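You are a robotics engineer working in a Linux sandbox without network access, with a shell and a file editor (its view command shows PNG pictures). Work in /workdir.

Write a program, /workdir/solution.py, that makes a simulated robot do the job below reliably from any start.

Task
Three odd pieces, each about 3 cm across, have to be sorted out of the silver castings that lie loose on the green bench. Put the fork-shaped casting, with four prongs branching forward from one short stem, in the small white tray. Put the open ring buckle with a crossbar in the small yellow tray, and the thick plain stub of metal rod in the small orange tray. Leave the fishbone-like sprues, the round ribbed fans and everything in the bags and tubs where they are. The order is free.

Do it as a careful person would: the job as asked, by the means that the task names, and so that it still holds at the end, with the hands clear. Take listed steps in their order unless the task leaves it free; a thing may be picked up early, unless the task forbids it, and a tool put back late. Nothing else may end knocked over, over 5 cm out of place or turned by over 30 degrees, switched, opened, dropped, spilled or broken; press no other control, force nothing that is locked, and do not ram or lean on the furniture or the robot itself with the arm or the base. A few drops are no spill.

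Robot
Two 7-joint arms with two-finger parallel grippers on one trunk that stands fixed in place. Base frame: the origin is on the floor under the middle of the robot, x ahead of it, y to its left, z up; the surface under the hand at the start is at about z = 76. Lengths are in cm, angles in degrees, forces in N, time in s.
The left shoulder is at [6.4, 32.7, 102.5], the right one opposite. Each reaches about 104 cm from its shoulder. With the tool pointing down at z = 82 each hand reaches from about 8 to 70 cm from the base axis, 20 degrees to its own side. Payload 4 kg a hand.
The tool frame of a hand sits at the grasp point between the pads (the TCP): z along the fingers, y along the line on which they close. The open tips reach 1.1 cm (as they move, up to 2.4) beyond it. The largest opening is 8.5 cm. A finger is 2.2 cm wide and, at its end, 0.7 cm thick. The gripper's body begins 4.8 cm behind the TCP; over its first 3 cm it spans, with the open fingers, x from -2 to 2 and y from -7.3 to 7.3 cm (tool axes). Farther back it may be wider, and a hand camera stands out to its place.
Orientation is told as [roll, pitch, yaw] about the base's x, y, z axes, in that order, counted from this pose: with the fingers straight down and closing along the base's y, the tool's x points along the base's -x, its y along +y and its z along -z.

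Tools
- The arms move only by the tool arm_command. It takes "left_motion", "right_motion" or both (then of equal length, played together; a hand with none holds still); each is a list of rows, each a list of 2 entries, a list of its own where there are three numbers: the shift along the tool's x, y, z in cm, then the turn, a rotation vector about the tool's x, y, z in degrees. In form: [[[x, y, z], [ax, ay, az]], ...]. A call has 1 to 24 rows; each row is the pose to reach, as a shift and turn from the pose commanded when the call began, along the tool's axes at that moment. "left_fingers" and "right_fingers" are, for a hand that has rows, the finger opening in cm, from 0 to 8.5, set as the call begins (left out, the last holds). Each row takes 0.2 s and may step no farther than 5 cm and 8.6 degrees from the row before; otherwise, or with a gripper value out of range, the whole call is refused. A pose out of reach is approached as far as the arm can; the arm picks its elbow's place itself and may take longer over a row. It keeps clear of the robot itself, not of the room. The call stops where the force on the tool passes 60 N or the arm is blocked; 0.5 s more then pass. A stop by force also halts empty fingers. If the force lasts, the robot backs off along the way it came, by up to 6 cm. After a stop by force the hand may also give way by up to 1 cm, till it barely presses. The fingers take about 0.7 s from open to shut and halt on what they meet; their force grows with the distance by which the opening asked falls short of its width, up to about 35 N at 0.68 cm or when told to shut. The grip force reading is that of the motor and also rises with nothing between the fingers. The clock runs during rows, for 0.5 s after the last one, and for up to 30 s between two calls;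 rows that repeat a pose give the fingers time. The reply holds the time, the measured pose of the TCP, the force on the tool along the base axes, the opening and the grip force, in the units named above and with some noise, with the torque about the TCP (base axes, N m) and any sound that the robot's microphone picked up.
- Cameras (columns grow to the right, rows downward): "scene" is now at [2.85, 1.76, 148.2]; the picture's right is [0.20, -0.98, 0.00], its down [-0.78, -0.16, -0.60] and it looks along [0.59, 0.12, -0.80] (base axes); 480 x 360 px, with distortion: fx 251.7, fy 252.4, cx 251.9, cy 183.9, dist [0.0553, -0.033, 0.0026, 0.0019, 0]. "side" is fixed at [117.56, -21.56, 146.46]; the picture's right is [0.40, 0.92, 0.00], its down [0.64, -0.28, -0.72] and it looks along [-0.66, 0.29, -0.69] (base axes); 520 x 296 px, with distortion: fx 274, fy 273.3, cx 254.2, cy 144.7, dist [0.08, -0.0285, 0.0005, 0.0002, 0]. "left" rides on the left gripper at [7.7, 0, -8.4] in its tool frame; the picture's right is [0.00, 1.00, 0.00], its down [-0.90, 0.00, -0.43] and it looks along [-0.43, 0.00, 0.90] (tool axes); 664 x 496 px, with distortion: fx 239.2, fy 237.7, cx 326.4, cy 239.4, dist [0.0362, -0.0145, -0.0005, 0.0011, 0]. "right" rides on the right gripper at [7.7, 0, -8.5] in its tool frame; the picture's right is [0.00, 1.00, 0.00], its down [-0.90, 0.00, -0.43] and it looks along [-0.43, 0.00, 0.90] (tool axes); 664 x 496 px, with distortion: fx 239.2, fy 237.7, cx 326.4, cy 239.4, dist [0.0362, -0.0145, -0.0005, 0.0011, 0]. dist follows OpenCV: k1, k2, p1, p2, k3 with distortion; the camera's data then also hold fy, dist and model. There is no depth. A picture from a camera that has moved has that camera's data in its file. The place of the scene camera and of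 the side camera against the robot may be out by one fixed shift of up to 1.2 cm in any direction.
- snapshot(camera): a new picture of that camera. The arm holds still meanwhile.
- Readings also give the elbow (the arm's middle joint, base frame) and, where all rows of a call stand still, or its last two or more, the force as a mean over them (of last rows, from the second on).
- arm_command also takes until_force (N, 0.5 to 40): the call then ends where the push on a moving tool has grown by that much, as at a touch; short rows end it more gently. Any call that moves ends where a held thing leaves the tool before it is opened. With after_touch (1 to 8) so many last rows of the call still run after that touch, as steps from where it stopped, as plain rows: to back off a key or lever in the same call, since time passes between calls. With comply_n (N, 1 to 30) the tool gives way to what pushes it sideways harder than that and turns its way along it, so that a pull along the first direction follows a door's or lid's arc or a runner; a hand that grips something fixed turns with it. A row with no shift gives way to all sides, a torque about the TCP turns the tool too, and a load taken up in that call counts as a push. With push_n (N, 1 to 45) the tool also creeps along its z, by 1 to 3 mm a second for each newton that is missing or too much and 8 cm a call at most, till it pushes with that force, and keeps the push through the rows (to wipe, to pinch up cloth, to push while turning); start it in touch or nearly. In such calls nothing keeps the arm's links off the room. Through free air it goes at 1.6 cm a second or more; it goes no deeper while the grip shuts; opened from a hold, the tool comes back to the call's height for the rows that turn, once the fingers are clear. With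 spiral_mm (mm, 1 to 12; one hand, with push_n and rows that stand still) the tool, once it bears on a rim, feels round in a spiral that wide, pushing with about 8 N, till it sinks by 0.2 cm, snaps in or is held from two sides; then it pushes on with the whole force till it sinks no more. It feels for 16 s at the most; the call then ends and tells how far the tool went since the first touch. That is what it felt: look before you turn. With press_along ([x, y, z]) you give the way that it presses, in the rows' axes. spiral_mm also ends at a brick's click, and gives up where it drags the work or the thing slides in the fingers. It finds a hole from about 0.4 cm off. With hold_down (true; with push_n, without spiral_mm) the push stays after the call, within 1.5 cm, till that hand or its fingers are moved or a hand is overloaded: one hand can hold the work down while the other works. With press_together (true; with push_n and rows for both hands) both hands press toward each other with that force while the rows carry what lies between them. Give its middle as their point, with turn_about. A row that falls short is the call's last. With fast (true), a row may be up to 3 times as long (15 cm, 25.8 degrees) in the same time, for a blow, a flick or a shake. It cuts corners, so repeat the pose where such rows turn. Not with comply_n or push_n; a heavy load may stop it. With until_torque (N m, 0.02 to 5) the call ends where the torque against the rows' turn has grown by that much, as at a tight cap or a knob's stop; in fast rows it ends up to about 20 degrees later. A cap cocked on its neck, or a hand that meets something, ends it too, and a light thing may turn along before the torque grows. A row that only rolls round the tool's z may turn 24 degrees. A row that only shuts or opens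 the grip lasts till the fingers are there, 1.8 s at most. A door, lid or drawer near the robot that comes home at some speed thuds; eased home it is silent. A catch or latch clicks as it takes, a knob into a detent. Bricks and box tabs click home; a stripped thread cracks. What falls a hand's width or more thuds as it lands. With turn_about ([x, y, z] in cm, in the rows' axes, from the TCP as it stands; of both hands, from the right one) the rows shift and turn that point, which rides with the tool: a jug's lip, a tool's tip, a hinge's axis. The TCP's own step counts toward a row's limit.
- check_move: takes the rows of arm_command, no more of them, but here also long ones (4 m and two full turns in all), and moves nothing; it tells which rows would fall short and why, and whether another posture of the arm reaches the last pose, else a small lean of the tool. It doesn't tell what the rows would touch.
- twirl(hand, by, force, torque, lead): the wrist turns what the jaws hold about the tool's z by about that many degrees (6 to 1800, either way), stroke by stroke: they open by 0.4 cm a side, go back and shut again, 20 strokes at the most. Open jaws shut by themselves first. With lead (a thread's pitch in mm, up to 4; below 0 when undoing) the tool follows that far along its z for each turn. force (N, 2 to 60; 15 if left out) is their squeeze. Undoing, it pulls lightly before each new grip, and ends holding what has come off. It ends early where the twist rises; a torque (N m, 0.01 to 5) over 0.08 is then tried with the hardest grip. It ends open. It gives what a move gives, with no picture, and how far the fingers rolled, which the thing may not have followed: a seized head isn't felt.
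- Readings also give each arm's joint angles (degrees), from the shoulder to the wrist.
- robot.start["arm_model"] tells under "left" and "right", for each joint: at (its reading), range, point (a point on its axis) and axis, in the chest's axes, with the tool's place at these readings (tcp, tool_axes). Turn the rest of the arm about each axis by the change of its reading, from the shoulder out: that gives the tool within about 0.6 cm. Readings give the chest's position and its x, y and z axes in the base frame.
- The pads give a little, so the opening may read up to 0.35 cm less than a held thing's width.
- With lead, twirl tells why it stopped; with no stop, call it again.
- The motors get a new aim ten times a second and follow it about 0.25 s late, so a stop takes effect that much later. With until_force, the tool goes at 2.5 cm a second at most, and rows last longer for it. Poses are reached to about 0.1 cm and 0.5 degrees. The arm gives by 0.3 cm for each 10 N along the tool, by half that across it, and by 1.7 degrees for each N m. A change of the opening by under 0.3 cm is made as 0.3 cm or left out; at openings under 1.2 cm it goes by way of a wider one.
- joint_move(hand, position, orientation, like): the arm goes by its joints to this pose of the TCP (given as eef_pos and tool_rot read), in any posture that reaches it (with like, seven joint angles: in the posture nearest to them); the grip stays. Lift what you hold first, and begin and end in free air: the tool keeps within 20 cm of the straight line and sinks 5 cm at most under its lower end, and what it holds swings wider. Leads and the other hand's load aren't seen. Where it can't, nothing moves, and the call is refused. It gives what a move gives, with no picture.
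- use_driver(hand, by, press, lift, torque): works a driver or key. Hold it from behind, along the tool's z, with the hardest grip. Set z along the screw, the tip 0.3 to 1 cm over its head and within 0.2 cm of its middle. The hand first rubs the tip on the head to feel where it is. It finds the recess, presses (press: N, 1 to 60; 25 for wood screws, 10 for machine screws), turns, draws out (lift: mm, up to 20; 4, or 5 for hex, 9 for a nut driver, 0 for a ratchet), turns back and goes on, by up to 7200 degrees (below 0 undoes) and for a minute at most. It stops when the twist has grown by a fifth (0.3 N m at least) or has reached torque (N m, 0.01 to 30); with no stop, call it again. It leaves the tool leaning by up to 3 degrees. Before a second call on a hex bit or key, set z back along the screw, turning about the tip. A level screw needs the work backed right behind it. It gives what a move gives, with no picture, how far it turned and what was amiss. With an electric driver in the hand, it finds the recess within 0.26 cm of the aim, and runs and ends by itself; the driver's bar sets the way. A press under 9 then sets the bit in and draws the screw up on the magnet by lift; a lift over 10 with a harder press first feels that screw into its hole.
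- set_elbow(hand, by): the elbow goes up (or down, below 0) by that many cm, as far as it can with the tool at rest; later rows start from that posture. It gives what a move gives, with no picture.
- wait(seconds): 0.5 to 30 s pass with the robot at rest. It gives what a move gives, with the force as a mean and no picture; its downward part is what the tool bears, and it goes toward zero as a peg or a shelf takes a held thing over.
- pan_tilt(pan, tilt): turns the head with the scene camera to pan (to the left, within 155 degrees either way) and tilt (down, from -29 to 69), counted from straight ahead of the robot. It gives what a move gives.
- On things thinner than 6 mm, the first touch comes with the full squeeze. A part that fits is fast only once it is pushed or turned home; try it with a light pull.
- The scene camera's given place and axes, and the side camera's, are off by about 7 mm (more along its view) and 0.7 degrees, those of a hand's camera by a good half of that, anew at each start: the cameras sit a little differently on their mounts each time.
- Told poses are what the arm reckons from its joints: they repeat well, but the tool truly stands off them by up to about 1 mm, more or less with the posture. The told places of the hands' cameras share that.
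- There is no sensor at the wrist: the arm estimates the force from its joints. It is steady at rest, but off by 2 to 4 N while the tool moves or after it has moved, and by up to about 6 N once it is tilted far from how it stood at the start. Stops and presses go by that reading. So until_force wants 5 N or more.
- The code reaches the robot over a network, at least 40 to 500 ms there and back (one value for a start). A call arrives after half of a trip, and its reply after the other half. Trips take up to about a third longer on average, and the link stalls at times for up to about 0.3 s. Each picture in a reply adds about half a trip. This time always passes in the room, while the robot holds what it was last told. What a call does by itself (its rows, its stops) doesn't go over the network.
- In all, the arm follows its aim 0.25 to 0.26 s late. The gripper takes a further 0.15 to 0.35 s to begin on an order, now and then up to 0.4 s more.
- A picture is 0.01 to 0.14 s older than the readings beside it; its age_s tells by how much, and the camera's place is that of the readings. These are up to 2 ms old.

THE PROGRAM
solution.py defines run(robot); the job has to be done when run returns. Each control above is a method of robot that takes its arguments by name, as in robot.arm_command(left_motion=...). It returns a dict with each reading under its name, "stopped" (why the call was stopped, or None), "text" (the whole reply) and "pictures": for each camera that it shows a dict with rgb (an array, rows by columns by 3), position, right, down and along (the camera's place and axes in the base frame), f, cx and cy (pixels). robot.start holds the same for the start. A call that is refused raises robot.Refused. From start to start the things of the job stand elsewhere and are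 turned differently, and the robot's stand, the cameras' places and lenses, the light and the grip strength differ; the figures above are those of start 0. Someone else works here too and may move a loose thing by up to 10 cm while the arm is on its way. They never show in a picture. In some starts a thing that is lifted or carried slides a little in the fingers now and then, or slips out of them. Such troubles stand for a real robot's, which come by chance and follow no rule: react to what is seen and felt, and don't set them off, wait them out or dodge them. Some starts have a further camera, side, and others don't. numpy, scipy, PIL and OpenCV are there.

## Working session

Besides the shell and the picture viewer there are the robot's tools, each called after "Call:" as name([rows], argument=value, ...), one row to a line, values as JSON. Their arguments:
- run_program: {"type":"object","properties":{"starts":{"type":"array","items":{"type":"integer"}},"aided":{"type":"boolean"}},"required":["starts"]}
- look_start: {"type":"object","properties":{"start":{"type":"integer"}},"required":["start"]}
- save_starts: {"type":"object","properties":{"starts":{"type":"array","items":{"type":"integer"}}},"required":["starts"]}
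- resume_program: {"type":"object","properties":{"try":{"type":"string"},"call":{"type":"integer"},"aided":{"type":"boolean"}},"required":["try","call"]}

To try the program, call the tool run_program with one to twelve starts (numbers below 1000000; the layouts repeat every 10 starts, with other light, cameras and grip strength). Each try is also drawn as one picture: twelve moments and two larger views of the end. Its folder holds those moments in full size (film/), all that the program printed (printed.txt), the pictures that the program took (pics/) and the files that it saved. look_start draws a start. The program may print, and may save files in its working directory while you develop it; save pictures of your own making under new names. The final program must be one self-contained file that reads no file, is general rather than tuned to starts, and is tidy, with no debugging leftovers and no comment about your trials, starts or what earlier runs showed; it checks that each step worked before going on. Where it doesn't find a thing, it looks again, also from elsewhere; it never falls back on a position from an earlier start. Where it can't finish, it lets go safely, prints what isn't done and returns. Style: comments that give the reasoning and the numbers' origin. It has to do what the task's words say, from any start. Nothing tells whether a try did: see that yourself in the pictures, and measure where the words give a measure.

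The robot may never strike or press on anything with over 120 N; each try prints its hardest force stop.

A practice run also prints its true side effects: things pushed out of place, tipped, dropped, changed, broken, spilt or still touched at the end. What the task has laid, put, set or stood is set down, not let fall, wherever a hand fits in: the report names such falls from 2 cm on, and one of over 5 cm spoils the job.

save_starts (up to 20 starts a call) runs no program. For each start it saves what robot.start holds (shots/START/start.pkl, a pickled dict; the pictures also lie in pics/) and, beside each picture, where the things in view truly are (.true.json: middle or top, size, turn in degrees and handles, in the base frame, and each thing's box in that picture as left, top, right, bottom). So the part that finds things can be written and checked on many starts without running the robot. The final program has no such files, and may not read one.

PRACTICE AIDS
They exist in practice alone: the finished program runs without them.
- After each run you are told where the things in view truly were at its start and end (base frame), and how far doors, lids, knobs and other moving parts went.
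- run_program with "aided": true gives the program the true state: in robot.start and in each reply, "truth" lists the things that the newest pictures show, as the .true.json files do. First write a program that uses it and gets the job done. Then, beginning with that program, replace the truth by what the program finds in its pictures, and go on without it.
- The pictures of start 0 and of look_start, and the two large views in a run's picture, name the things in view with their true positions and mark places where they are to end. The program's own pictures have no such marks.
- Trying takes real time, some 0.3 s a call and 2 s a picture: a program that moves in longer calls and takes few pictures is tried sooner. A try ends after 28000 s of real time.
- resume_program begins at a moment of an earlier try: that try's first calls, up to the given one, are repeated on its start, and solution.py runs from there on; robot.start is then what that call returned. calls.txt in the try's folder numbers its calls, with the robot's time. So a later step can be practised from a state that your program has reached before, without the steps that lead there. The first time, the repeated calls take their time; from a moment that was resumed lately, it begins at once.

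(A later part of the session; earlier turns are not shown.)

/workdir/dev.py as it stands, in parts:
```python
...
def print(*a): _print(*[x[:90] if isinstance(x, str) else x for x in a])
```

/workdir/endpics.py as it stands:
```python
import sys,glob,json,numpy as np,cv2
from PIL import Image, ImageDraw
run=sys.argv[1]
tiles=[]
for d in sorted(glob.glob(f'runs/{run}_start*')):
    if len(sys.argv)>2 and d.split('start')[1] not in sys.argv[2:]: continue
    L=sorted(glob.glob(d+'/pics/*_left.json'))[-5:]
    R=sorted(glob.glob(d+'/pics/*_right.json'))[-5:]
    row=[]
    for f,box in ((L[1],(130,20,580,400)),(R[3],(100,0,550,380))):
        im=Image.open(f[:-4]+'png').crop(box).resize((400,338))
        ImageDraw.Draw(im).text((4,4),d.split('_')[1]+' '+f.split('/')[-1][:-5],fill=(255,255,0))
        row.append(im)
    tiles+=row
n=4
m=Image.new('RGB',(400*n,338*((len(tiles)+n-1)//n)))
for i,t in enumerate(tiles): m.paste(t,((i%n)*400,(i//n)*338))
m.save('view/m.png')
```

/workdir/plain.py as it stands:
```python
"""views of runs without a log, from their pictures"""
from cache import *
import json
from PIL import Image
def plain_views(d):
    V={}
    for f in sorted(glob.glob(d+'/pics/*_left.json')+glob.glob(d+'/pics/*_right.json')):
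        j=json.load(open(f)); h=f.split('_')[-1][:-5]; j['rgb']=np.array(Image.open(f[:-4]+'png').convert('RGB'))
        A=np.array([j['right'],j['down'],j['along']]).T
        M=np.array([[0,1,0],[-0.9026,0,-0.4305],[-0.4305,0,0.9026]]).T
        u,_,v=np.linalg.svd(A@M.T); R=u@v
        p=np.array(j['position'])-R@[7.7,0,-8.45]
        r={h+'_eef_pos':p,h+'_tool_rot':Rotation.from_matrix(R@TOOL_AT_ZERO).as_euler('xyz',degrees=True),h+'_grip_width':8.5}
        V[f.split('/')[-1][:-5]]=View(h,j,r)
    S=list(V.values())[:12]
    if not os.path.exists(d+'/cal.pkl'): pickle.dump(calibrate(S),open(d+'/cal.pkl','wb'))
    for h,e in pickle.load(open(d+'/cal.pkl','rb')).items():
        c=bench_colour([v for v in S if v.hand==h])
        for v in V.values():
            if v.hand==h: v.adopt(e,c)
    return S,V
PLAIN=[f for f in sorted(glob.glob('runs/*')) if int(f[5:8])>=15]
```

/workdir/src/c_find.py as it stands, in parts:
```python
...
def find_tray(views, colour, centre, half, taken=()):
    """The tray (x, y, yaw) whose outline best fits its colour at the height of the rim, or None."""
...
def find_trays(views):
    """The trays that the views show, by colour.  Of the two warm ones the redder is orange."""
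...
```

Call:
run_program(starts=[311,1018,2000,2101,2202,2303,2404,2505,2606,2707,2808,2909], aided=false)

```text
start 311: the program ran to its end; ended at 247 s after 105 calls; force stops 0; side effects: none; picture: runs/017_start311/film.png
truly, at the start (base frame, cm): four-prong sprue middle [69.7, -8.4, 76.2], turned -168.0 degrees; sorting tray middle [39.9, 20.7, 77.6], turned -66.0 degrees; runner stub middle [73.6, 13.1, 76.3], turned 95.0 degrees; sorting tray middle [79.0, -8.0, 77.6], turned 0.0 degrees; ring buckle middle [69.5, 4.9, 76.2], turned 175.0 degrees; sorting tray middle [81.0, 6.0, 77.6], turned -90.0 degrees; long stud sprue middle [52.7, -17.0, 76.9], turned 74.0 degrees; short hoop sprue middle [45.8, -16.5, 77.4], turned -51.0 degrees; hoop sprue middle [48.3, -12.6, 77.7], turned -30.0 degrees; hoop sprue middle [48.5, -18.7, 76.5], turned -14.0 degrees; hoop sprue middle [47.6, -16.3, 76.7], turned -39.0 degrees; short hoop sprue middle [51.4, -16.0, 76.5], turned 25.0 degrees; short hoop sprue middle [55.0, -17.3, 76.6], turned -172.0 degrees; bud sprue middle [54.2, -12.9, 77.2], turned 149.0 degrees; long stud sprue middle [57.2, -27.7, 78.3], turned 116.0 degrees; hoop sprue middle [45.7, -14.1, 77.1], turned -97.0 degrees
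truly, at the end (base frame, cm): sorting tray middle [39.9, 20.7, 77.6], turned -66.0 degrees; runner stub middle [77.6, -9.3, 76.6], turned 145.0 degrees; sorting tray middle [79.0, -8.0, 77.6], turned 0.0 degrees; ring buckle middle [81.2, 6.1, 76.4], turned 89.0 degrees; sorting tray middle [81.0, 6.0, 77.6], turned -90.0 degrees; stud sprue middle [41.4, -36.5, 76.9], turned 62.0 degrees; stud sprue middle [41.4, -37.5, 76.6], turned -78.0 degrees; stud sprue middle [41.2, -37.3, 76.2], turned 123.0 degrees; large fan pendant middle [50.9, 46.9, 78.8], turned -92.0 degrees; stud sprue middle [40.1, -33.7, 76.9], turned -114.0 degrees; stud sprue middle [40.1, -34.4, 76.6], turned -78.0 degrees; large fan pendant middle [51.1, 46.8, 78.4], turned 160.0 degrees; large fan pendant middle [51.0, 46.9, 78.0], turned -9.0 degrees; flat plastic pouch middle [44.1, -35.3, 76.9]; stud sprue middle [40.7, -34.2, 76.2], turned -64.0 degrees; large fan pendant middle [50.9, 46.9, 77.6], turned -75.0 degrees
ring buckle: set down in the yellow tray
fork: it slipped out of the fingers
rod stub: set down in the orange tray
rod stub: is in the orange tray
ring buckle: is in the yellow tray
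fork: is in the white tray

start 1018: the program ran to its end; ended at 282 s after 112 calls; force stops 0; side effects: none; picture: runs/017_start1018/film.png
truly, at the start (base frame, cm): sorting tray middle [47.7, 15.3, 77.6], turned -84.0 degrees; runner stub middle [79.5, 9.3, 76.3], turned -92.0 degrees; sorting tray middle [84.0, -13.0, 77.6], turned 0.0 degrees; ring buckle middle [84.9, 9.5, 76.2], turned 55.0 degrees; sorting tray middle [85.9, -1.9, 77.6], turned -176.0 degrees; short hoop sprue middle [50.8, -21.5, 77.4], turned -51.0 degrees; hoop sprue middle [50.7, -19.1, 77.1], turned -97.0 degrees; hoop sprue middle [53.3, -17.6, 77.7], turned -30.0 degrees; long stud sprue middle [51.7, -16.2, 77.7], turned -162.0 degrees; hoop sprue middle [52.6, -21.3, 76.7], turned -39.0 degrees; hoop sprue middle [49.5, -23.4, 76.5], turned -126.0 degrees; hoop sprue middle [53.5, -23.7, 76.5], turned -14.0 degrees; short hoop sprue middle [48.3, -22.7, 76.2], turned -120.0 degrees; long stud sprue middle [50.7, -19.2, 76.5], turned 111.0 degrees; short hoop sprue middle [48.7, -18.1, 76.6], turned 12.0 degrees; bud sprue middle [55.4, -17.5, 76.9], turned 92.0 degrees
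truly, at the end (base frame, cm): four-prong sprue middle [48.3, 13.9, 76.4], turned -97.0 degrees; sorting tray middle [47.7, 15.3, 77.6], turned -84.0 degrees; runner stub middle [83.7, -11.8, 76.6], turned -116.0 degrees; sorting tray middle [84.0, -13.0, 77.6], turned 0.0 degrees; ring buckle middle [85.5, -1.8, 76.4], turned 79.0 degrees; sorting tray middle [85.9, -1.9, 77.6], turned -176.0 degrees; stud sprue middle [46.4, -41.5, 76.9], turned 62.0 degrees; stud sprue middle [45.1, -38.7, 76.9], turned -114.0 degrees; stud sprue middle [46.4, -42.5, 76.6], turned -78.0 degrees; stud sprue middle [45.1, -39.4, 76.6], turned -78.0 degrees; stud sprue middle [46.2, -42.3, 76.2], turned 123.0 degrees; stud sprue middle [45.7, -39.2, 76.2], turned -64.0 degrees; flat plastic pouch middle [49.1, -40.3, 76.9]; stud sprue middle [50.9, -38.2, 77.2], turned 25.0 degrees; stud sprue middle [51.7, -40.8, 77.2], turned 160.0 degrees; stud sprue middle [51.2, -39.3, 76.8], turned -136.0 degrees
fork: it does not lie as it did
fork: set down in the white tray
rod stub: set down in the orange tray
ring buckle: set down in the yellow tray
rod stub: is in the orange tray
ring buckle: is in the yellow tray
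fork: is in the white tray

start 2000: the program ran to its end; ended at 234 s after 98 calls; force stops 0; side effects: none; picture: runs/017_start2000/film.png
truly, at the start (base frame, cm): four-prong sprue middle [72.4, 15.4, 76.2], turned 174.0 degrees; sorting tray middle [47.0, 22.7, 77.6], turned 114.0 degrees; runner stub middle [75.5, 13.5, 76.3], turned -87.0 degrees; sorting tray middle [84.0, -8.0, 77.6], turned 0.0 degrees; ring buckle middle [74.3, 3.2, 76.2], turned -94.0 degrees; sorting tray middle [84.4, 6.9, 77.6], turned -174.0 degrees; large fan pendant middle [55.8, 38.2, 78.0], turned 80.0 degrees; large fan pendant middle [55.9, 38.3, 77.7], turned -128.0 degrees; large fan pendant middle [55.9, 38.1, 77.3], turned -91.0 degrees; large fan pendant middle [63.4, 33.5, 79.1], turned -88.0 degrees; large fan pendant middle [55.9, 38.0, 76.9], turned 47.0 degrees; large fan pendant middle [55.9, 38.1, 76.6], turned -52.0 degrees; large fan pendant middle [63.8, 33.7, 78.7], turned 63.0 degrees; large fan pendant middle [63.5, 33.9, 78.4], turned 41.0 degrees; large fan pendant middle [63.2, 33.6, 78.0], turned 131.0 degrees; large fan pendant middle [55.9, 38.2, 76.2], turned 61.0 degrees
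truly, at the end (base frame, cm): four-prong sprue middle [47.1, 22.8, 76.4], turned 137.0 degrees; sorting tray middle [47.0, 22.7, 77.6], turned 114.0 degrees; runner stub middle [82.8, -8.4, 76.6], turned -26.0 degrees; sorting tray middle [84.0, -8.0, 77.6], turned 0.0 degrees; ring buckle middle [84.3, 6.6, 76.4], turned -82.0 degrees; sorting tray middle [84.4, 6.9, 77.6], turned -174.0 degrees; stud sprue middle [46.4, -36.5, 76.9], turned 62.0 degrees; stud sprue middle [46.4, -37.5, 76.6], turned -78.0 degrees; stud sprue middle [46.2, -37.3, 76.2], turned 123.0 degrees; stud sprue middle [45.1, -33.7, 76.9], turned -114.0 degrees; stud sprue middle [45.1, -34.4, 76.6], turned -78.0 degrees; stud sprue middle [45.7, -34.2, 76.2], turned -64.0 degrees; flat plastic pouch middle [49.1, -35.3, 76.9]; large fan pendant middle [55.9, 46.9, 78.8], turned -92.0 degrees; stud sprue middle [51.7, -35.8, 77.2], turned 160.0 degrees; large fan pendant middle [56.1, 46.8, 78.4], turned 160.0 degrees
ring buckle: set down in the yellow tray
rod stub: set down in the orange tray
fork: set down in the white tray
rod stub: is in the orange tray
ring buckle: is in the yellow tray
fork: is in the white tray

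start 2101: the program ran to its end; ended at 280 s after 111 calls; force stops 0; side effects: none; picture: runs/017_start2101/film.png
truly, at the start (base frame, cm): four-prong sprue middle [69.7, -8.4, 76.2], turned -168.0 degrees; sorting tray middle [39.9, 20.7, 77.6], turned -66.0 degrees; runner stub middle [73.6, 13.1, 76.3], turned 95.0 degrees; sorting tray middle [79.0, -8.0, 77.6], turned 0.0 degrees; ring buckle middle [69.5, 4.9, 76.2], turned 175.0 degrees; sorting tray middle [81.0, 6.0, 77.6], turned -90.0 degrees; short hoop sprue middle [45.8, -16.5, 77.4], turned -51.0 degrees; long stud sprue middle [57.2, -27.7, 78.3], turned 116.0 degrees; long stud sprue middle [52.7, -17.0, 76.9], turned 74.0 degrees; hoop sprue middle [48.5, -18.7, 76.5], turned -14.0 degrees; hoop sprue middle [48.3, -12.6, 77.7], turned -30.0 degrees; hoop sprue middle [47.6, -16.3, 76.7], turned -39.0 degrees; short hoop sprue middle [51.4, -16.0, 76.5], turned 25.0 degrees; long stud sprue middle [57.2, -28.6, 78.0], turned 163.0 degrees; hoop sprue middle [45.7, -14.1, 77.1], turned -97.0 degrees; short hoop sprue middle [53.1, -17.8, 76.2], turned 30.0 degrees
truly, at the end (base frame, cm): four-prong sprue middle [38.9, 20.3, 76.4], turned 179.0 degrees; sorting tray middle [39.9, 20.7, 77.6], turned -66.0 degrees; runner stub middle [78.9, -7.8, 76.6], turned 156.0 degrees; sorting tray middle [79.0, -8.0, 77.6], turned 0.0 degrees; ring buckle middle [80.8, 6.0, 76.4], turned -93.0 degrees; sorting tray middle [81.0, 6.0, 77.6], turned -90.0 degrees; stud sprue middle [41.4, -36.5, 76.9], turned 62.0 degrees; stud sprue middle [41.4, -37.5, 76.6], turned -78.0 degrees; stud sprue middle [41.2, -37.3, 76.2], turned 123.0 degrees; large fan pendant middle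 [50.9, 46.9, 78.8], turned -92.0 degrees; stud sprue middle [40.1, -33.7, 76.9], turned -114.0 degrees; stud sprue middle [40.1, -34.4, 76.6], turned -78.0 degrees; large fan pendant middle [51.1, 46.8, 78.4], turned 160.0 degrees; flat plastic pouch middle [44.1, -35.3, 76.9]; stud sprue middle [40.7, -34.2, 76.2], turned -64.0 degrees; large fan pendant middle [51.0, 46.9, 78.0], turned -9.0 degrees
ring buckle: it does not lie as it did
ring buckle: set down in the yellow tray
rod stub: set down in the orange tray
fork: set down in the white tray
rod stub: is in the orange tray
ring buckle: is in the yellow tray
fork: is in the white tray

start 2202: the program ran to its end; ended at 263 s after 100 calls; force stops 0; side effects: none; picture: runs/017_start2202/film.png
truly, at the start (base frame, cm): four-prong sprue middle [64.4, 0.3, 76.2], turned 89.0 degrees; sorting tray middle [36.7, 12.1, 77.6], turned -119.0 degrees; runner stub middle [64.0, -13.7, 76.3], turned 109.0 degrees; sorting tray middle [74.0, -18.0, 77.6], turned 0.0 degrees; ring buckle middle [68.6, -1.4, 76.2], turned 113.0 degrees; sorting tray middle [76.0, -4.0, 77.6], turned -90.0 degrees; hoop sprue middle [43.3, -22.6, 77.7], turned -30.0 degrees; bud sprue middle [49.2, -22.9, 77.2], turned 149.0 degrees; stud sprue middle [47.2, -18.9, 77.6], turned 101.0 degrees; large fan pendant middle [53.4, 23.5, 79.1], turned -88.0 degrees; long stud sprue middle [47.7, -27.0, 76.9], turned 74.0 degrees; long stud sprue middle [41.7, -21.2, 77.7], turned -162.0 degrees; bud sprue middle [45.4, -22.5, 76.9], turned 92.0 degrees; hoop sprue middle [47.7, -21.3, 76.9], turned -177.0 degrees; short hoop sprue middle [40.8, -26.5, 77.4], turned -51.0 degrees; short hoop sprue middle [46.4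, -26.0, 76.5], turned 25.0 degrees
truly, at the end (base frame, cm): sorting tray middle [36.7, 12.1, 77.6], turned -119.0 degrees; runner stub middle [74.1, -18.2, 76.6], turned 109.0 degrees; sorting tray middle [74.0, -18.0, 77.6], turned 0.0 degrees; ring buckle middle [76.0, -4.0, 76.4], turned 113.0 degrees; sorting tray middle [76.0, -4.0, 77.6], turned -90.0 degrees; stud sprue middle [36.4, -46.5, 76.9], turned 62.0 degrees; stud sprue middle [35.1, -43.7, 76.9], turned -114.0 degrees; stud sprue middle [35.1, -44.4, 76.6], turned -78.0 degrees; flat plastic pouch middle [39.1, -45.3, 76.9]; stud sprue middle [36.4, -47.5, 76.6], turned -78.0 degrees; stud sprue middle [40.9, -43.2, 77.2], turned 25.0 degrees; stud sprue middle [41.7, -45.8, 77.2], turned 160.0 degrees; stud sprue middle [35.7, -44.2, 76.2], turned -64.0 degrees; stud sprue middle [36.2, -47.3, 76.2], turned 123.0 degrees; stud sprue middle [41.2, -44.4, 76.8], turned -136.0 degrees; stud sprue middle [42.2, -46.4, 76.8], turned 166.0 degrees
fork: set down in the white tray
rod stub: set down in the orange tray
ring buckle: set down in the yellow tray
rod stub: is in the orange tray
ring buckle: is in the yellow tray
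fork: is in the white tray

start 2303: the program ran to its end; ended at 237 s after 102 calls; force stops 0; side effects: none; picture: runs/017_start2303/film.png
truly, at the start (base frame, cm): four-prong sprue middle [72.5, 9.2, 76.2], turned -79.0 degrees; sorting tray middle [42.3, 17.8, 77.6], turned 11.0 degrees; runner stub middle [70.6, 0.2, 76.3], turned -18.0 degrees; sorting tray middle [79.0, -13.0, 77.6], turned 0.0 degrees; ring buckle middle [69.6, -4.3, 76.2], turned -171.0 degrees; sorting tray middle [81.0, 1.0, 77.6], turned -90.0 degrees; hoop sprue middle [48.3, -17.6, 77.7], turned -30.0 degrees; stud sprue middle [52.2, -13.9, 77.6], turned 101.0 degrees; long stud sprue middle [46.7, -16.2, 77.7], turned -162.0 degrees; bud sprue middle [54.2, -17.9, 77.2], turned 149.0 degrees; bud sprue middle [50.4, -17.5, 76.9], turned 92.0 degrees; hoop sprue middle [52.7, -16.3, 76.9], turned -177.0 degrees; short hoop sprue middle [45.8, -21.5, 77.4], turned -51.0 degrees; long stud sprue middle [52.7, -22.0, 76.9], turned 74.0 degrees; hoop sprue middle [45.7, -19.1, 77.1], turned -97.0 degrees; bud sprue middle [52.6, -18.7, 76.5], turned -25.0 degrees
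truly, at the end (base frame, cm): four-prong sprue middle [42.1, 17.6, 76.4], turned -115.0 degrees; sorting tray middle [42.3, 17.8, 77.6], turned 11.0 degrees; runner stub middle [78.8, -13.0, 76.6], turned 5.0 degrees; sorting tray middle [79.0, -13.0, 77.6], turned 0.0 degrees; ring buckle middle [80.9, 0.9, 76.4], turned -86.0 degrees; sorting tray middle [81.0, 1.0, 77.6], turned -90.0 degrees; stud sprue middle [41.4, -41.5, 76.9], turned 62.0 degrees; stud sprue middle [41.4, -42.5, 76.6], turned -78.0 degrees; stud sprue middle [40.1, -38.7, 76.9], turned -114.0 degrees; stud sprue middle [40.1, -39.4, 76.6], turned -78.0 degrees; stud sprue middle [41.2, -42.3, 76.2], turned 123.0 degrees; flat plastic pouch middle [44.1, -40.3, 76.9]; stud sprue middle [40.7, -39.2, 76.2], turned -64.0 degrees; stud sprue middle [46.7, -40.8, 77.2], turned 160.0 degrees; stud sprue middle [45.9, -38.2, 77.2], turned 25.0 degrees; large fan pendant middle [50.9, 41.9, 78.8], turned -92.0 degrees
rod stub: set down in the orange tray
ring buckle: set down in the yellow tray
fork: set down in the white tray
rod stub: is in the orange tray
ring buckle: is in the yellow tray
fork: is in the white tray

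start 2404: the program ran to its end; ended at 210 s after 98 calls; force stops 0; side effects: none; picture: runs/017_start2404/film.png
truly, at the start (base frame, cm): four-prong sprue middle [75.2, 3.4, 76.2], turned -5.0 degrees; sorting tray middle [46.8, 8.2, 77.6], turned 166.0 degrees; runner stub middle [73.5, -10.7, 76.3], turned 117.0 degrees; sorting tray middle [84.0, -18.0, 77.6], turned 0.0 degrees; ring buckle middle [74.3, -18.0, 76.2], turned 152.0 degrees; sorting tray middle [84.1, -2.6, 77.6], turned 71.0 degrees; large fan pendant middle [55.8, 28.2, 78.0], turned 80.0 degrees; large fan pendant middle [55.9, 28.3, 77.7], turned -128.0 degrees; large fan pendant middle [63.4, 23.5, 79.1], turned -88.0 degrees; large fan pendant middle [55.9, 28.1, 77.3], turned -91.0 degrees; large fan pendant middle [55.9, 28.0, 76.9], turned 47.0 degrees; large fan pendant middle [63.8, 23.7, 78.7], turned 63.0 degrees; large fan pendant middle [63.5, 23.9, 78.4], turned 41.0 degrees; large fan pendant middle [63.2, 23.6, 78.0], turned 131.0 degrees; large fan pendant middle [55.9, 28.1, 76.6], turned -52.0 degrees; large fan pendant middle [55.9, 28.2, 76.2], turned 61.0 degrees
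truly, at the end (base frame, cm): four-prong sprue middle [47.0, 8.2, 76.4], turned -16.0 degrees; sorting tray middle [46.8, 8.2, 77.6], turned 166.0 degrees; runner stub middle [84.0, -17.8, 76.6], turned 178.0 degrees; sorting tray middle [84.0, -18.0, 77.6], turned 0.0 degrees; ring buckle middle [84.2, -2.6, 76.4], turned -180.0 degrees; sorting tray middle [84.1, -2.6, 77.6], turned 71.0 degrees; stud sprue middle [45.1, -43.7, 76.9], turned -114.0 degrees; stud sprue middle [45.1, -44.4, 76.6], turned -78.0 degrees; stud sprue middle [46.4, -46.5, 76.9], turned 62.0 degrees; stud sprue middle [46.4, -47.5, 76.6], turned -78.0 degrees; stud sprue middle [45.7, -44.2, 76.2], turned -64.0 degrees; stud sprue middle [46.2, -47.3, 76.2], turned 123.0 degrees; flat plastic pouch middle [49.1, -45.3, 76.9]; stud sprue middle [50.9, -43.2, 77.2], turned 25.0 degrees; stud sprue middle [51.7, -45.8, 77.2], turned 160.0 degrees; stud sprue middle [51.2, -44.4, 76.8], turned -136.0 degrees
rod stub: set down in the orange tray
ring buckle: set down in the yellow tray
fork: set down in the white tray
rod stub: is in the orange tray
ring buckle: is in the yellow tray
fork: is in the white tray

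start 2505: the program ran to its end; ended at 303 s after 115 calls; force stops 0; side effects: none; picture: runs/017_start2505/film.png
truly, at the start (base frame, cm): four-prong sprue middle [67.7, 4.9, 76.2], turned -7.0 degrees; sorting tray middle [42.0, 13.2, 77.6], turned -102.0 degrees; runner stub middle [67.3, -4.0, 76.3], turned -92.0 degrees; sorting tray middle [79.0, -18.0, 77.6], turned 0.0 degrees; ring buckle middle [70.0, -12.0, 76.2], turned -90.0 degrees; sorting tray middle [77.7, -2.5, 77.6], turned -116.0 degrees; large fan pendant middle [58.4, 23.5, 79.1], turned -88.0 degrees; large fan pendant middle [50.8, 28.2, 78.0], turned 80.0 degrees; large fan pendant middle [58.8, 23.7, 78.7], turned 63.0 degrees; large fan pendant middle [50.9, 28.3, 77.7], turned -128.0 degrees; hoop sprue middle [46.6, -2.1, 77.1], turned -58.0 degrees; short hoop sprue middle [43.4, -2.5, 77.2], turned 62.0 degrees; large fan pendant middle [58.5, 23.9, 78.4], turned 41.0 degrees; large fan pendant middle [50.9, 28.1, 77.3], turned -91.0 degrees; large fan pendant middle [58.2, 23.6, 78.0], turned 131.0 degrees; large fan pendant middle [50.9, 28.0, 76.9], turned 47.0 degrees
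truly, at the end (base frame, cm): sorting tray middle [42.0, 13.2, 77.6], turned -102.0 degrees; runner stub middle [78.9, -18.1, 76.6], turned -174.0 degrees; sorting tray middle [79.0, -18.0, 77.6], turned 0.0 degrees; ring buckle middle [78.6, -2.9, 76.4], turned -90.0 degrees; sorting tray middle [77.7, -2.5, 77.6], turned -116.0 degrees; stud sprue middle [40.1, -43.7, 76.9], turned -114.0 degrees; stud sprue middle [41.4, -46.5, 76.9], turned 62.0 degrees; stud sprue middle [40.1, -44.4, 76.6], turned -78.0 degrees; stud sprue middle [41.4, -47.5, 76.6], turned -78.0 degrees; stud sprue middle [40.7, -44.2, 76.2], turned -64.0 degrees; stud sprue middle [41.2, -47.3, 76.2], turned 123.0 degrees; flat plastic pouch middle [44.1, -45.3, 76.9]; stud sprue middle [45.9, -43.2, 77.2], turned 25.0 degrees; stud sprue middle [46.7, -45.8, 77.2], turned 160.0 degrees; stud sprue middle [46.2, -44.4, 76.8], turned -136.0 degrees; stud sprue middle [47.2, -46.4, 76.8], turned 166.0 degrees
ring buckle: set down in the yellow tray
rod stub: the fingers closed on nothing
rod stub: set down in the orange tray
fork: set down in the white tray
rod stub: is in the orange tray
ring buckle: is in the yellow tray
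fork: is in the white tray

start 2606: the program ran to its end; ended at 267 s after 104 calls; force stops 0; side effects: none; picture: runs/017_start2606/film.png
truly, at the start (base frame, cm): four-prong sprue middle [62.4, 4.9, 76.2], turned -161.0 degrees; sorting tray middle [41.8, 15.6, 77.6], turned -179.0 degrees; runner stub middle [63.0, -1.0, 76.3], turned -90.0 degrees; sorting tray middle [74.0, -13.0, 77.6], turned 0.0 degrees; ring buckle middle [68.6, -5.7, 76.2], turned -143.0 degrees; sorting tray middle [74.2, 3.7, 77.6], turned 7.0 degrees; large fan pendant middle [53.4, 28.5, 79.1], turned -88.0 degrees; large fan pendant middle [53.8, 28.7, 78.7], turned 63.0 degrees; large fan pendant middle [57.3, 31.0, 80.2], turned 123.0 degrees; large fan pendant middle [53.5, 28.9, 78.4], turned 41.0 degrees; large fan pendant middle [53.2, 28.6, 78.0], turned 131.0 degrees; stud sprue middle [47.2, -13.9, 77.6], turned 101.0 degrees; long stud sprue middle [41.7, -16.2, 77.7], turned -162.0 degrees; hoop sprue middle [43.3, -17.6, 77.7], turned -30.0 degrees; large fan pendant middle [53.5, 28.8, 77.6], turned -84.0 degrees; large fan pendant middle [53.4, 28.6, 77.3], turned 103.0 degrees
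truly, at the end (base frame, cm): four-prong sprue middle [41.8, 15.3, 76.4], turned 75.0 degrees; sorting tray middle [41.8, 15.6, 77.6], turned -179.0 degrees; runner stub middle [74.0, -13.1, 76.6], turned -78.0 degrees; sorting tray middle [74.0, -13.0, 77.6], turned 0.0 degrees; ring buckle middle [71.6, 2.9, 76.4], turned 156.0 degrees; sorting tray middle [71.5, 2.8, 77.6], turned 6.0 degrees; stud sprue middle [36.4, -41.5, 76.9], turned 62.0 degrees; stud sprue middle [36.4, -42.5, 76.6], turned -78.0 degrees; large fan pendant middle [45.9, 42.0, 78.8], turned -92.0 degrees; stud sprue middle [35.1, -38.7, 76.9], turned -114.0 degrees; flat plastic pouch middle [39.1, -40.3, 76.9]; stud sprue middle [36.2, -42.3, 76.2], turned 123.0 degrees; stud sprue middle [35.1, -39.4, 76.6], turned -78.0 degrees; stud sprue middle [41.7, -40.8, 77.2], turned 160.0 degrees; large fan pendant middle [46.1, 41.8, 78.4], turned 160.0 degrees; stud sprue middle [40.9, -38.2, 77.2], turned 25.0 degrees
rod stub: set down in the orange tray
fork: set down in the white tray
ring buckle: set down in the yellow tray
rod stub: is in the orange tray
ring buckle: is in the yellow tray
fork: is in the white tray

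start 2707: the program ran to its end; ended at 235 s after 105 calls; force stops 0; side effects: none; picture: runs/017_start2707/film.png
truly, at the start (base frame, cm): four-prong sprue middle [63.4, 10.4, 76.2], turned -161.0 degrees; sorting tray middle [41.2, 15.9, 77.6], turned -6.0 degrees; runner stub middle [62.8, 0.0, 76.3], turned 83.0 degrees; sorting tray middle [74.0, -13.0, 77.6], turned 0.0 degrees; ring buckle middle [67.2, 8.7, 76.2], turned 69.0 degrees; sorting tray middle [73.8, 0.0, 77.6], turned 169.0 degrees; large fan pendant middle [53.4, 28.5, 79.1], turned -88.0 degrees; large fan pendant middle [53.7, 28.7, 78.7], turned 63.0 degrees; large fan pendant middle [57.3, 31.0, 80.2], turned 123.0 degrees; large fan pendant middle [53.5, 28.9, 78.4], turned 41.0 degrees; large fan pendant middle [53.1, 28.6, 78.0], turned 131.0 degrees; large fan pendant middle [53.5, 28.8, 77.6], turned -84.0 degrees; large fan pendant middle [45.8, 33.2, 78.0], turned 80.0 degrees; large fan pendant middle [53.4, 28.7, 77.3], turned 103.0 degrees; large fan pendant middle [60.5, 33.5, 80.6], turned 30.0 degrees; large fan pendant middle [45.9, 33.3, 77.7], turned -128.0 degrees
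truly, at the end (base frame, cm): four-prong sprue middle [41.3, 16.1, 76.4], turned 163.0 degrees; sorting tray middle [41.2, 15.9, 77.6], turned -6.0 degrees; runner stub middle [73.8, -13.1, 76.6], turned -169.0 degrees; sorting tray middle [74.0, -13.0, 77.6], turned 0.0 degrees; ring buckle middle [80.9, -0.3, 76.4], turned -179.0 degrees; sorting tray middle [82.2, -0.4, 77.6], turned 171.0 degrees; stud sprue middle [36.4, -41.5, 76.9], turned 62.0 degrees; stud sprue middle [36.4, -42.5, 76.6], turned -78.0 degrees; large fan pendant middle [45.9, 42.0, 78.8], turned -92.0 degrees; stud sprue middle [35.1, -38.7, 76.9], turned -114.0 degrees; flat plastic pouch middle [39.1, -40.3, 76.9]; stud sprue middle [36.2, -42.3, 76.2], turned 123.0 degrees; stud sprue middle [35.1, -39.4, 76.6], turned -78.0 degrees; stud sprue middle [41.7, -40.8, 77.2], turned 160.0 degrees; large fan pendant middle [46.1, 41.8, 78.4], turned 160.0 degrees; stud sprue middle [40.9, -38.2, 77.2], turned 25.0 degrees
rod stub: set down in the orange tray
ring buckle: set down in the yellow tray
fork: set down in the white tray
rod stub: is in the orange tray
ring buckle: is in the yellow tray
fork: is in the white tray

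start 2808: the program ran to its end; ended at 283 s after 114 calls; force stops 0; side effects: none; picture: runs/017_start2808/film.png
truly, at the start (base frame, cm): four-prong sprue middle [73.1, -2.2, 76.2], turned -108.0 degrees; sorting tray middle [47.7, 15.3, 77.6], turned -84.0 degrees; runner stub middle [79.5, 9.3, 76.3], turned -92.0 degrees; sorting tray middle [84.0, -13.0, 77.6], turned 0.0 degrees; ring buckle middle [84.9, 9.5, 76.2], turned 55.0 degrees; sorting tray middle [85.9, -1.9, 77.6], turned -176.0 degrees; large fan pendant middle [55.8, 33.2, 78.0], turned 80.0 degrees; large fan pendant middle [55.9, 33.3, 77.7], turned -128.0 degrees; large fan pendant middle [55.9, 33.1, 77.3], turned -91.0 degrees; large fan pendant middle [63.4, 28.5, 79.1], turned -88.0 degrees; large fan pendant middle [55.9, 33.0, 76.9], turned 47.0 degrees; large fan pendant middle [63.7, 28.7, 78.7], turned 63.0 degrees; large fan pendant middle [55.9, 33.1, 76.6], turned -52.0 degrees; large fan pendant middle [63.5, 28.9, 78.4], turned 41.0 degrees; large fan pendant middle [63.1, 28.6, 78.0], turned 131.0 degrees; large fan pendant middle [55.9, 33.2, 76.2], turned 61.0 degrees
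truly, at the end (base frame, cm): four-prong sprue middle [48.3, 15.3, 76.4], turned 139.0 degrees; sorting tray middle [47.7, 15.3, 77.6], turned -84.0 degrees; runner stub middle [84.1, -12.0, 76.6], turned -117.0 degrees; sorting tray middle [84.0, -13.0, 77.6], turned 0.0 degrees; ring buckle middle [85.7, -1.9, 76.4], turned 56.0 degrees; sorting tray middle [85.9, -1.9, 77.6], turned -176.0 degrees; stud sprue middle [46.4, -41.5, 76.9], turned 62.0 degrees; stud sprue middle [45.1, -38.7, 76.9], turned -114.0 degrees; stud sprue middle [45.1, -39.4, 76.6], turned -78.0 degrees; stud sprue middle [46.4, -42.5, 76.6], turned -78.0 degrees; stud sprue middle [46.2, -42.3, 76.2], turned 123.0 degrees; stud sprue middle [45.7, -39.2, 76.2], turned -64.0 degrees; flat plastic pouch middle [49.1, -40.3, 76.9]; stud sprue middle [50.9, -38.2, 77.2], turned 25.0 degrees; stud sprue middle [51.7, -40.8, 77.2], turned 160.0 degrees; stud sprue middle [51.2, -39.3, 76.8], turned -136.0 degrees
fork: it does not lie as it did
fork: set down in the white tray
rod stub: set down in the orange tray
ring buckle: set down in the yellow tray
rod stub: is in the orange tray
ring buckle: is in the yellow tray
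fork: is in the white tray

start 2909: the program ran to its end; ended at 264 s after 111 calls; force stops 0; side effects: none; picture: runs/017_start2909/film.png
truly, at the start (base frame, cm): four-prong sprue middle [76.1, 9.4, 76.2], turned 47.0 degrees; sorting tray middle [46.6, 14.1, 77.6], turned -95.0 degrees; runner stub middle [78.2, 6.7, 76.3], turned 4.0 degrees; sorting tray middle [84.0, -13.0, 77.6], turned 0.0 degrees; ring buckle middle [72.7, 0.4, 76.2], turned -103.0 degrees; sorting tray middle [86.0, 1.0, 77.6], turned -90.0 degrees; long stud sprue middle [51.7, -16.2, 77.7], turned -162.0 degrees; large fan pendant middle [55.8, 33.2, 78.0], turned 80.0 degrees; bud sprue middle [45.1, -12.3, 76.5], turned 31.0 degrees; short hoop sprue middle [48.7, -18.1, 76.6], turned 12.0 degrees; short hoop sprue middle [50.8, -21.5, 77.4], turned -51.0 degrees; hoop sprue middle [50.7, -19.1, 77.1], turned -97.0 degrees; short hoop sprue middle [48.1, -12.4, 76.8], turned -175.0 degrees; hoop sprue middle [53.3, -17.6, 77.7], turned -30.0 degrees; large fan pendant middle [55.9, 33.3, 77.7], turned -128.0 degrees; short hoop sprue middle [46.7, -9.0, 77.0], turned 46.0 degrees
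truly, at the end (base frame, cm): four-prong sprue middle [46.6, 14.1, 76.4], turned 24.0 degrees; sorting tray middle [46.6, 14.1, 77.6], turned -95.0 degrees; runner stub middle [83.8, -12.8, 76.6], turned 4.0 degrees; sorting tray middle [84.0, -13.0, 77.6], turned 0.0 degrees; ring buckle middle [85.7, 1.0, 76.4], turned -90.0 degrees; sorting tray middle [86.0, 1.0, 77.6], turned -90.0 degrees; stud sprue middle [46.4, -41.5, 76.9], turned 62.0 degrees; stud sprue middle [45.1, -38.7, 76.9], turned -114.0 degrees; stud sprue middle [46.4, -42.5, 76.6], turned -78.0 degrees; stud sprue middle [45.1, -39.4, 76.6], turned -78.0 degrees; stud sprue middle [46.2, -42.3, 76.2], turned 123.0 degrees; stud sprue middle [45.7, -39.2, 76.2], turned -64.0 degrees; flat plastic pouch middle [49.1, -40.3, 76.9]; stud sprue middle [50.9, -38.2, 77.2], turned 25.0 degrees; stud sprue middle [51.7, -40.8, 77.2], turned 160.0 degrees; stud sprue middle [51.2, -39.4, 76.8], turned -136.0 degrees
ring buckle: set down in the yellow tray
rod stub: it does not lie as it did
rod stub: set down in the orange tray
fork: set down in the white tray
rod stub: is in the orange tray
ring buckle: is in the yellow tray
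fork: is in the white tray
```

```bash
cd /workdir && python endpics.py 017 311 2202 2505 2606 && cat > t56.py <<'P'
from plain import *
for d,c in(('runs/017_start2606',(74.2,3.7)),('runs/017_start2707',(73.8,0))):
    S,V=plain_views(d); T=find_trays(S); print(d)
    for k,v in list(V.items())[11:]:
        t=find_tray([v],'warm',c,11,[T['orange']])
        print(' ',k,'tcp',v.tool[0].round(1),'yellow tray',None if t is None else t.round(1))
        if len([x for x in V if x<=k])>24: break
P
python t56.py
```

```text
runs/017_start2606
  029_left tcp [68.2 10.  96.8] yellow tray [74.   3.7  6. ]
  036_right tcp [63.1 -0.8 82.9] yellow tray [71.2  2.7  6. ]
  047_right tcp [ 74.1 -13.   82.3] yellow tray None
  052_right tcp [ 74.1 -13.   83.4] yellow tray None
  060_left tcp [63.   5.1 82.8] yellow tray [71.4  2.7  6. ]
  071_left tcp [41.6 14.8 82.3] yellow tray None
  076_left tcp [41.6 14.9 83.3] yellow tray None
  083_right tcp [68.4 -5.4 82.8] yellow tray [71.7  2.7  6. ]
  092_right tcp [72.7  3.4 82.6] yellow tray [71.7  2.7  6. ]
  095_right tcp [71.8  2.7 82.6] yellow tray [71.7  2.7  6. ]
  099_right tcp [71.8  2.6 83.6] yellow tray [71.7  2.7  6. ]
  104_right tcp [ 55.1  -2.1 100. ] yellow tray [71.2  2.7  6. ]
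  106_right tcp [44.2  2.  97.1] yellow tray [70.7  3.   6. ]
  109_right tcp [ 66.  -12.   96.9] yellow tray [71.7  2.7  6. ]
runs/017_start2707
  029_left tcp [68. 10. 97.] yellow tray [ 73.8   0.  168. ]
  036_right tcp [62.7  0.1 82.7] yellow tray [ 75.   0. 168.]
  048_right tcp [ 73.7 -12.9  82.3] yellow tray [ 82.   -0.5 171. ]
  054_right tcp [ 73.7 -13.   83.3] yellow tray [ 82.   -0.5 171. ]
  062_left tcp [67.3  8.8 82.8] yellow tray [ 81.   -0.2 171. ]
  071_left tcp [73.7  0.5 82.5] yellow tray [ 82.3  -0.5 171. ]
  074_left tcp [80.   0.  82.5] yellow tray [ 82.3  -0.2 171. ]
  078_left tcp [80.  -0.1 83.5] yellow tray [ 82.3  -0.5 171. ]
  084_left tcp [63.7  9.9 82.7] yellow tray None
  094_left tcp [41.  15.4 82.3] yellow tray None
  098_left tcp [41.  15.4 83.3] yellow tray None
  104_right tcp [ 55.   -2.1 100.1] yellow tray [ 82.   -0.5 171. ]
  107_right tcp [43.9  2.1 97.1] yellow tray None
  109_right tcp [ 66.  -12.   96.9] yellow tray [ 82.   -0.5 171. ]
```

View /workdir/view/m.png

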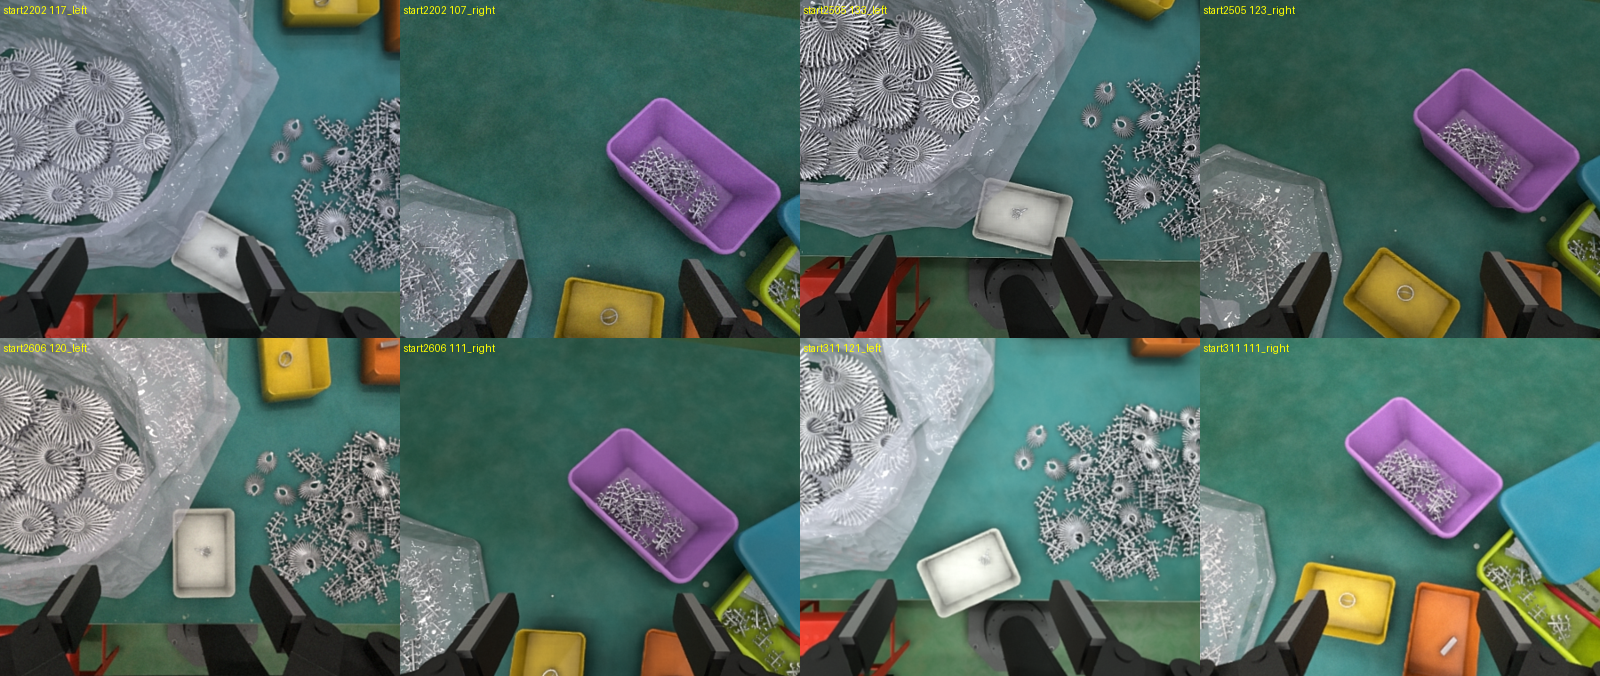

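```bash
cd /workdir && python endpics.py 016 513 715 917 && md5sum solution.py runs/017_start2909/solution.py && grep -c "left the tool\|slipped" runs/01[567]_*/printed.txt | grep -v ":0"; grep -l "closed on nothing" runs/01[567]_*/printed.txt; grep -n -i "#.*\(start [0-9]\|trial\|earlier run\|debug\|todo\)" solution.py
```

```text
9193711b8f63cd93497ea98753d3f834  solution.py
9193711b8f63cd93497ea98753d3f834  runs/017_start2909/solution.py
runs/015_start100/printed.txt:3
runs/015_start103/printed.txt:2
runs/015_start104/printed.txt:1
runs/015_start107/printed.txt:1
runs/016_start1018/printed.txt:3
runs/016_start1119/printed.txt:1
runs/016_start311/printed.txt:1
runs/016_start513/printed.txt:1
runs/016_start917/printed.txt:1
runs/017_start311/printed.txt:1
runs/015_start107/printed.txt
runs/016_start311/printed.txt
runs/016_start412/printed.txt
runs/017_start2505/printed.txt
```

View /workdir/view/m.png

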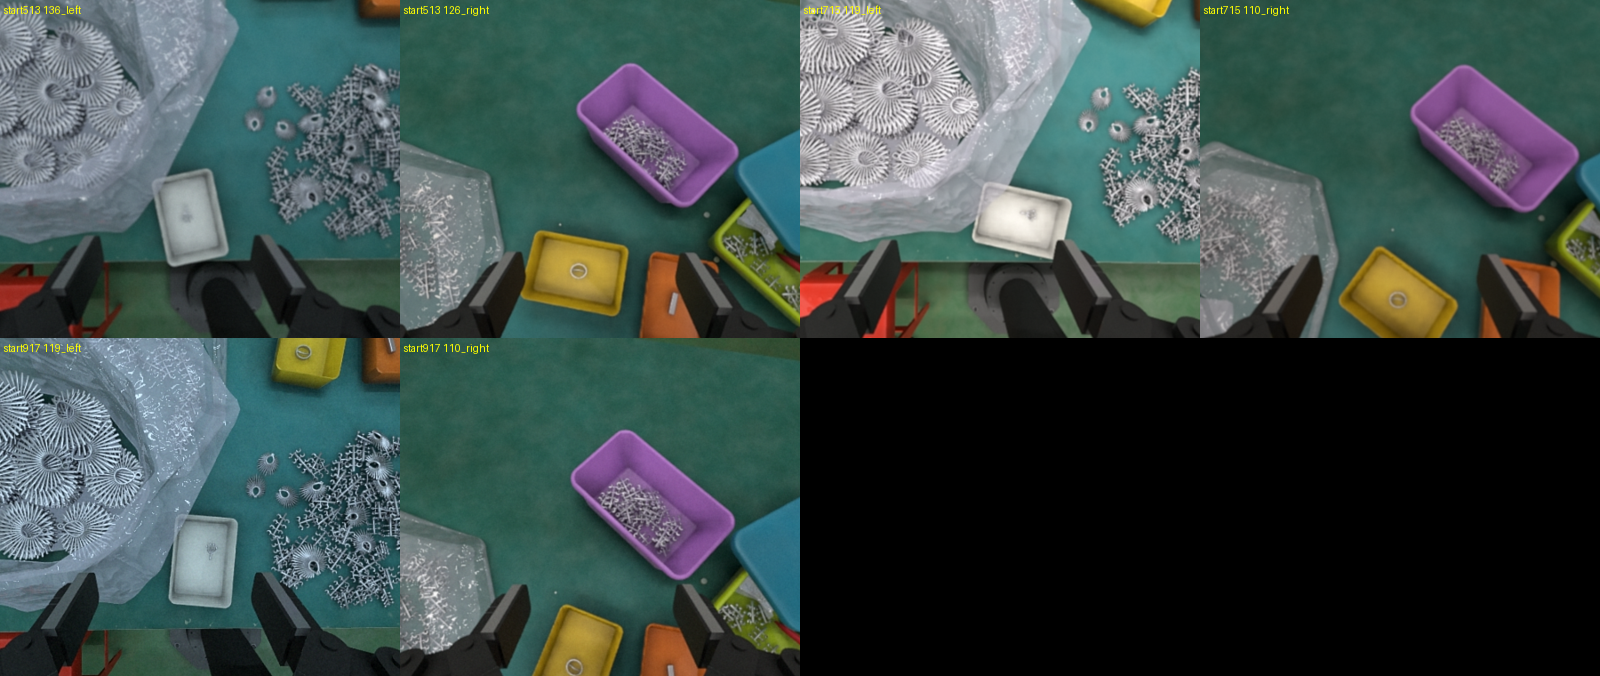

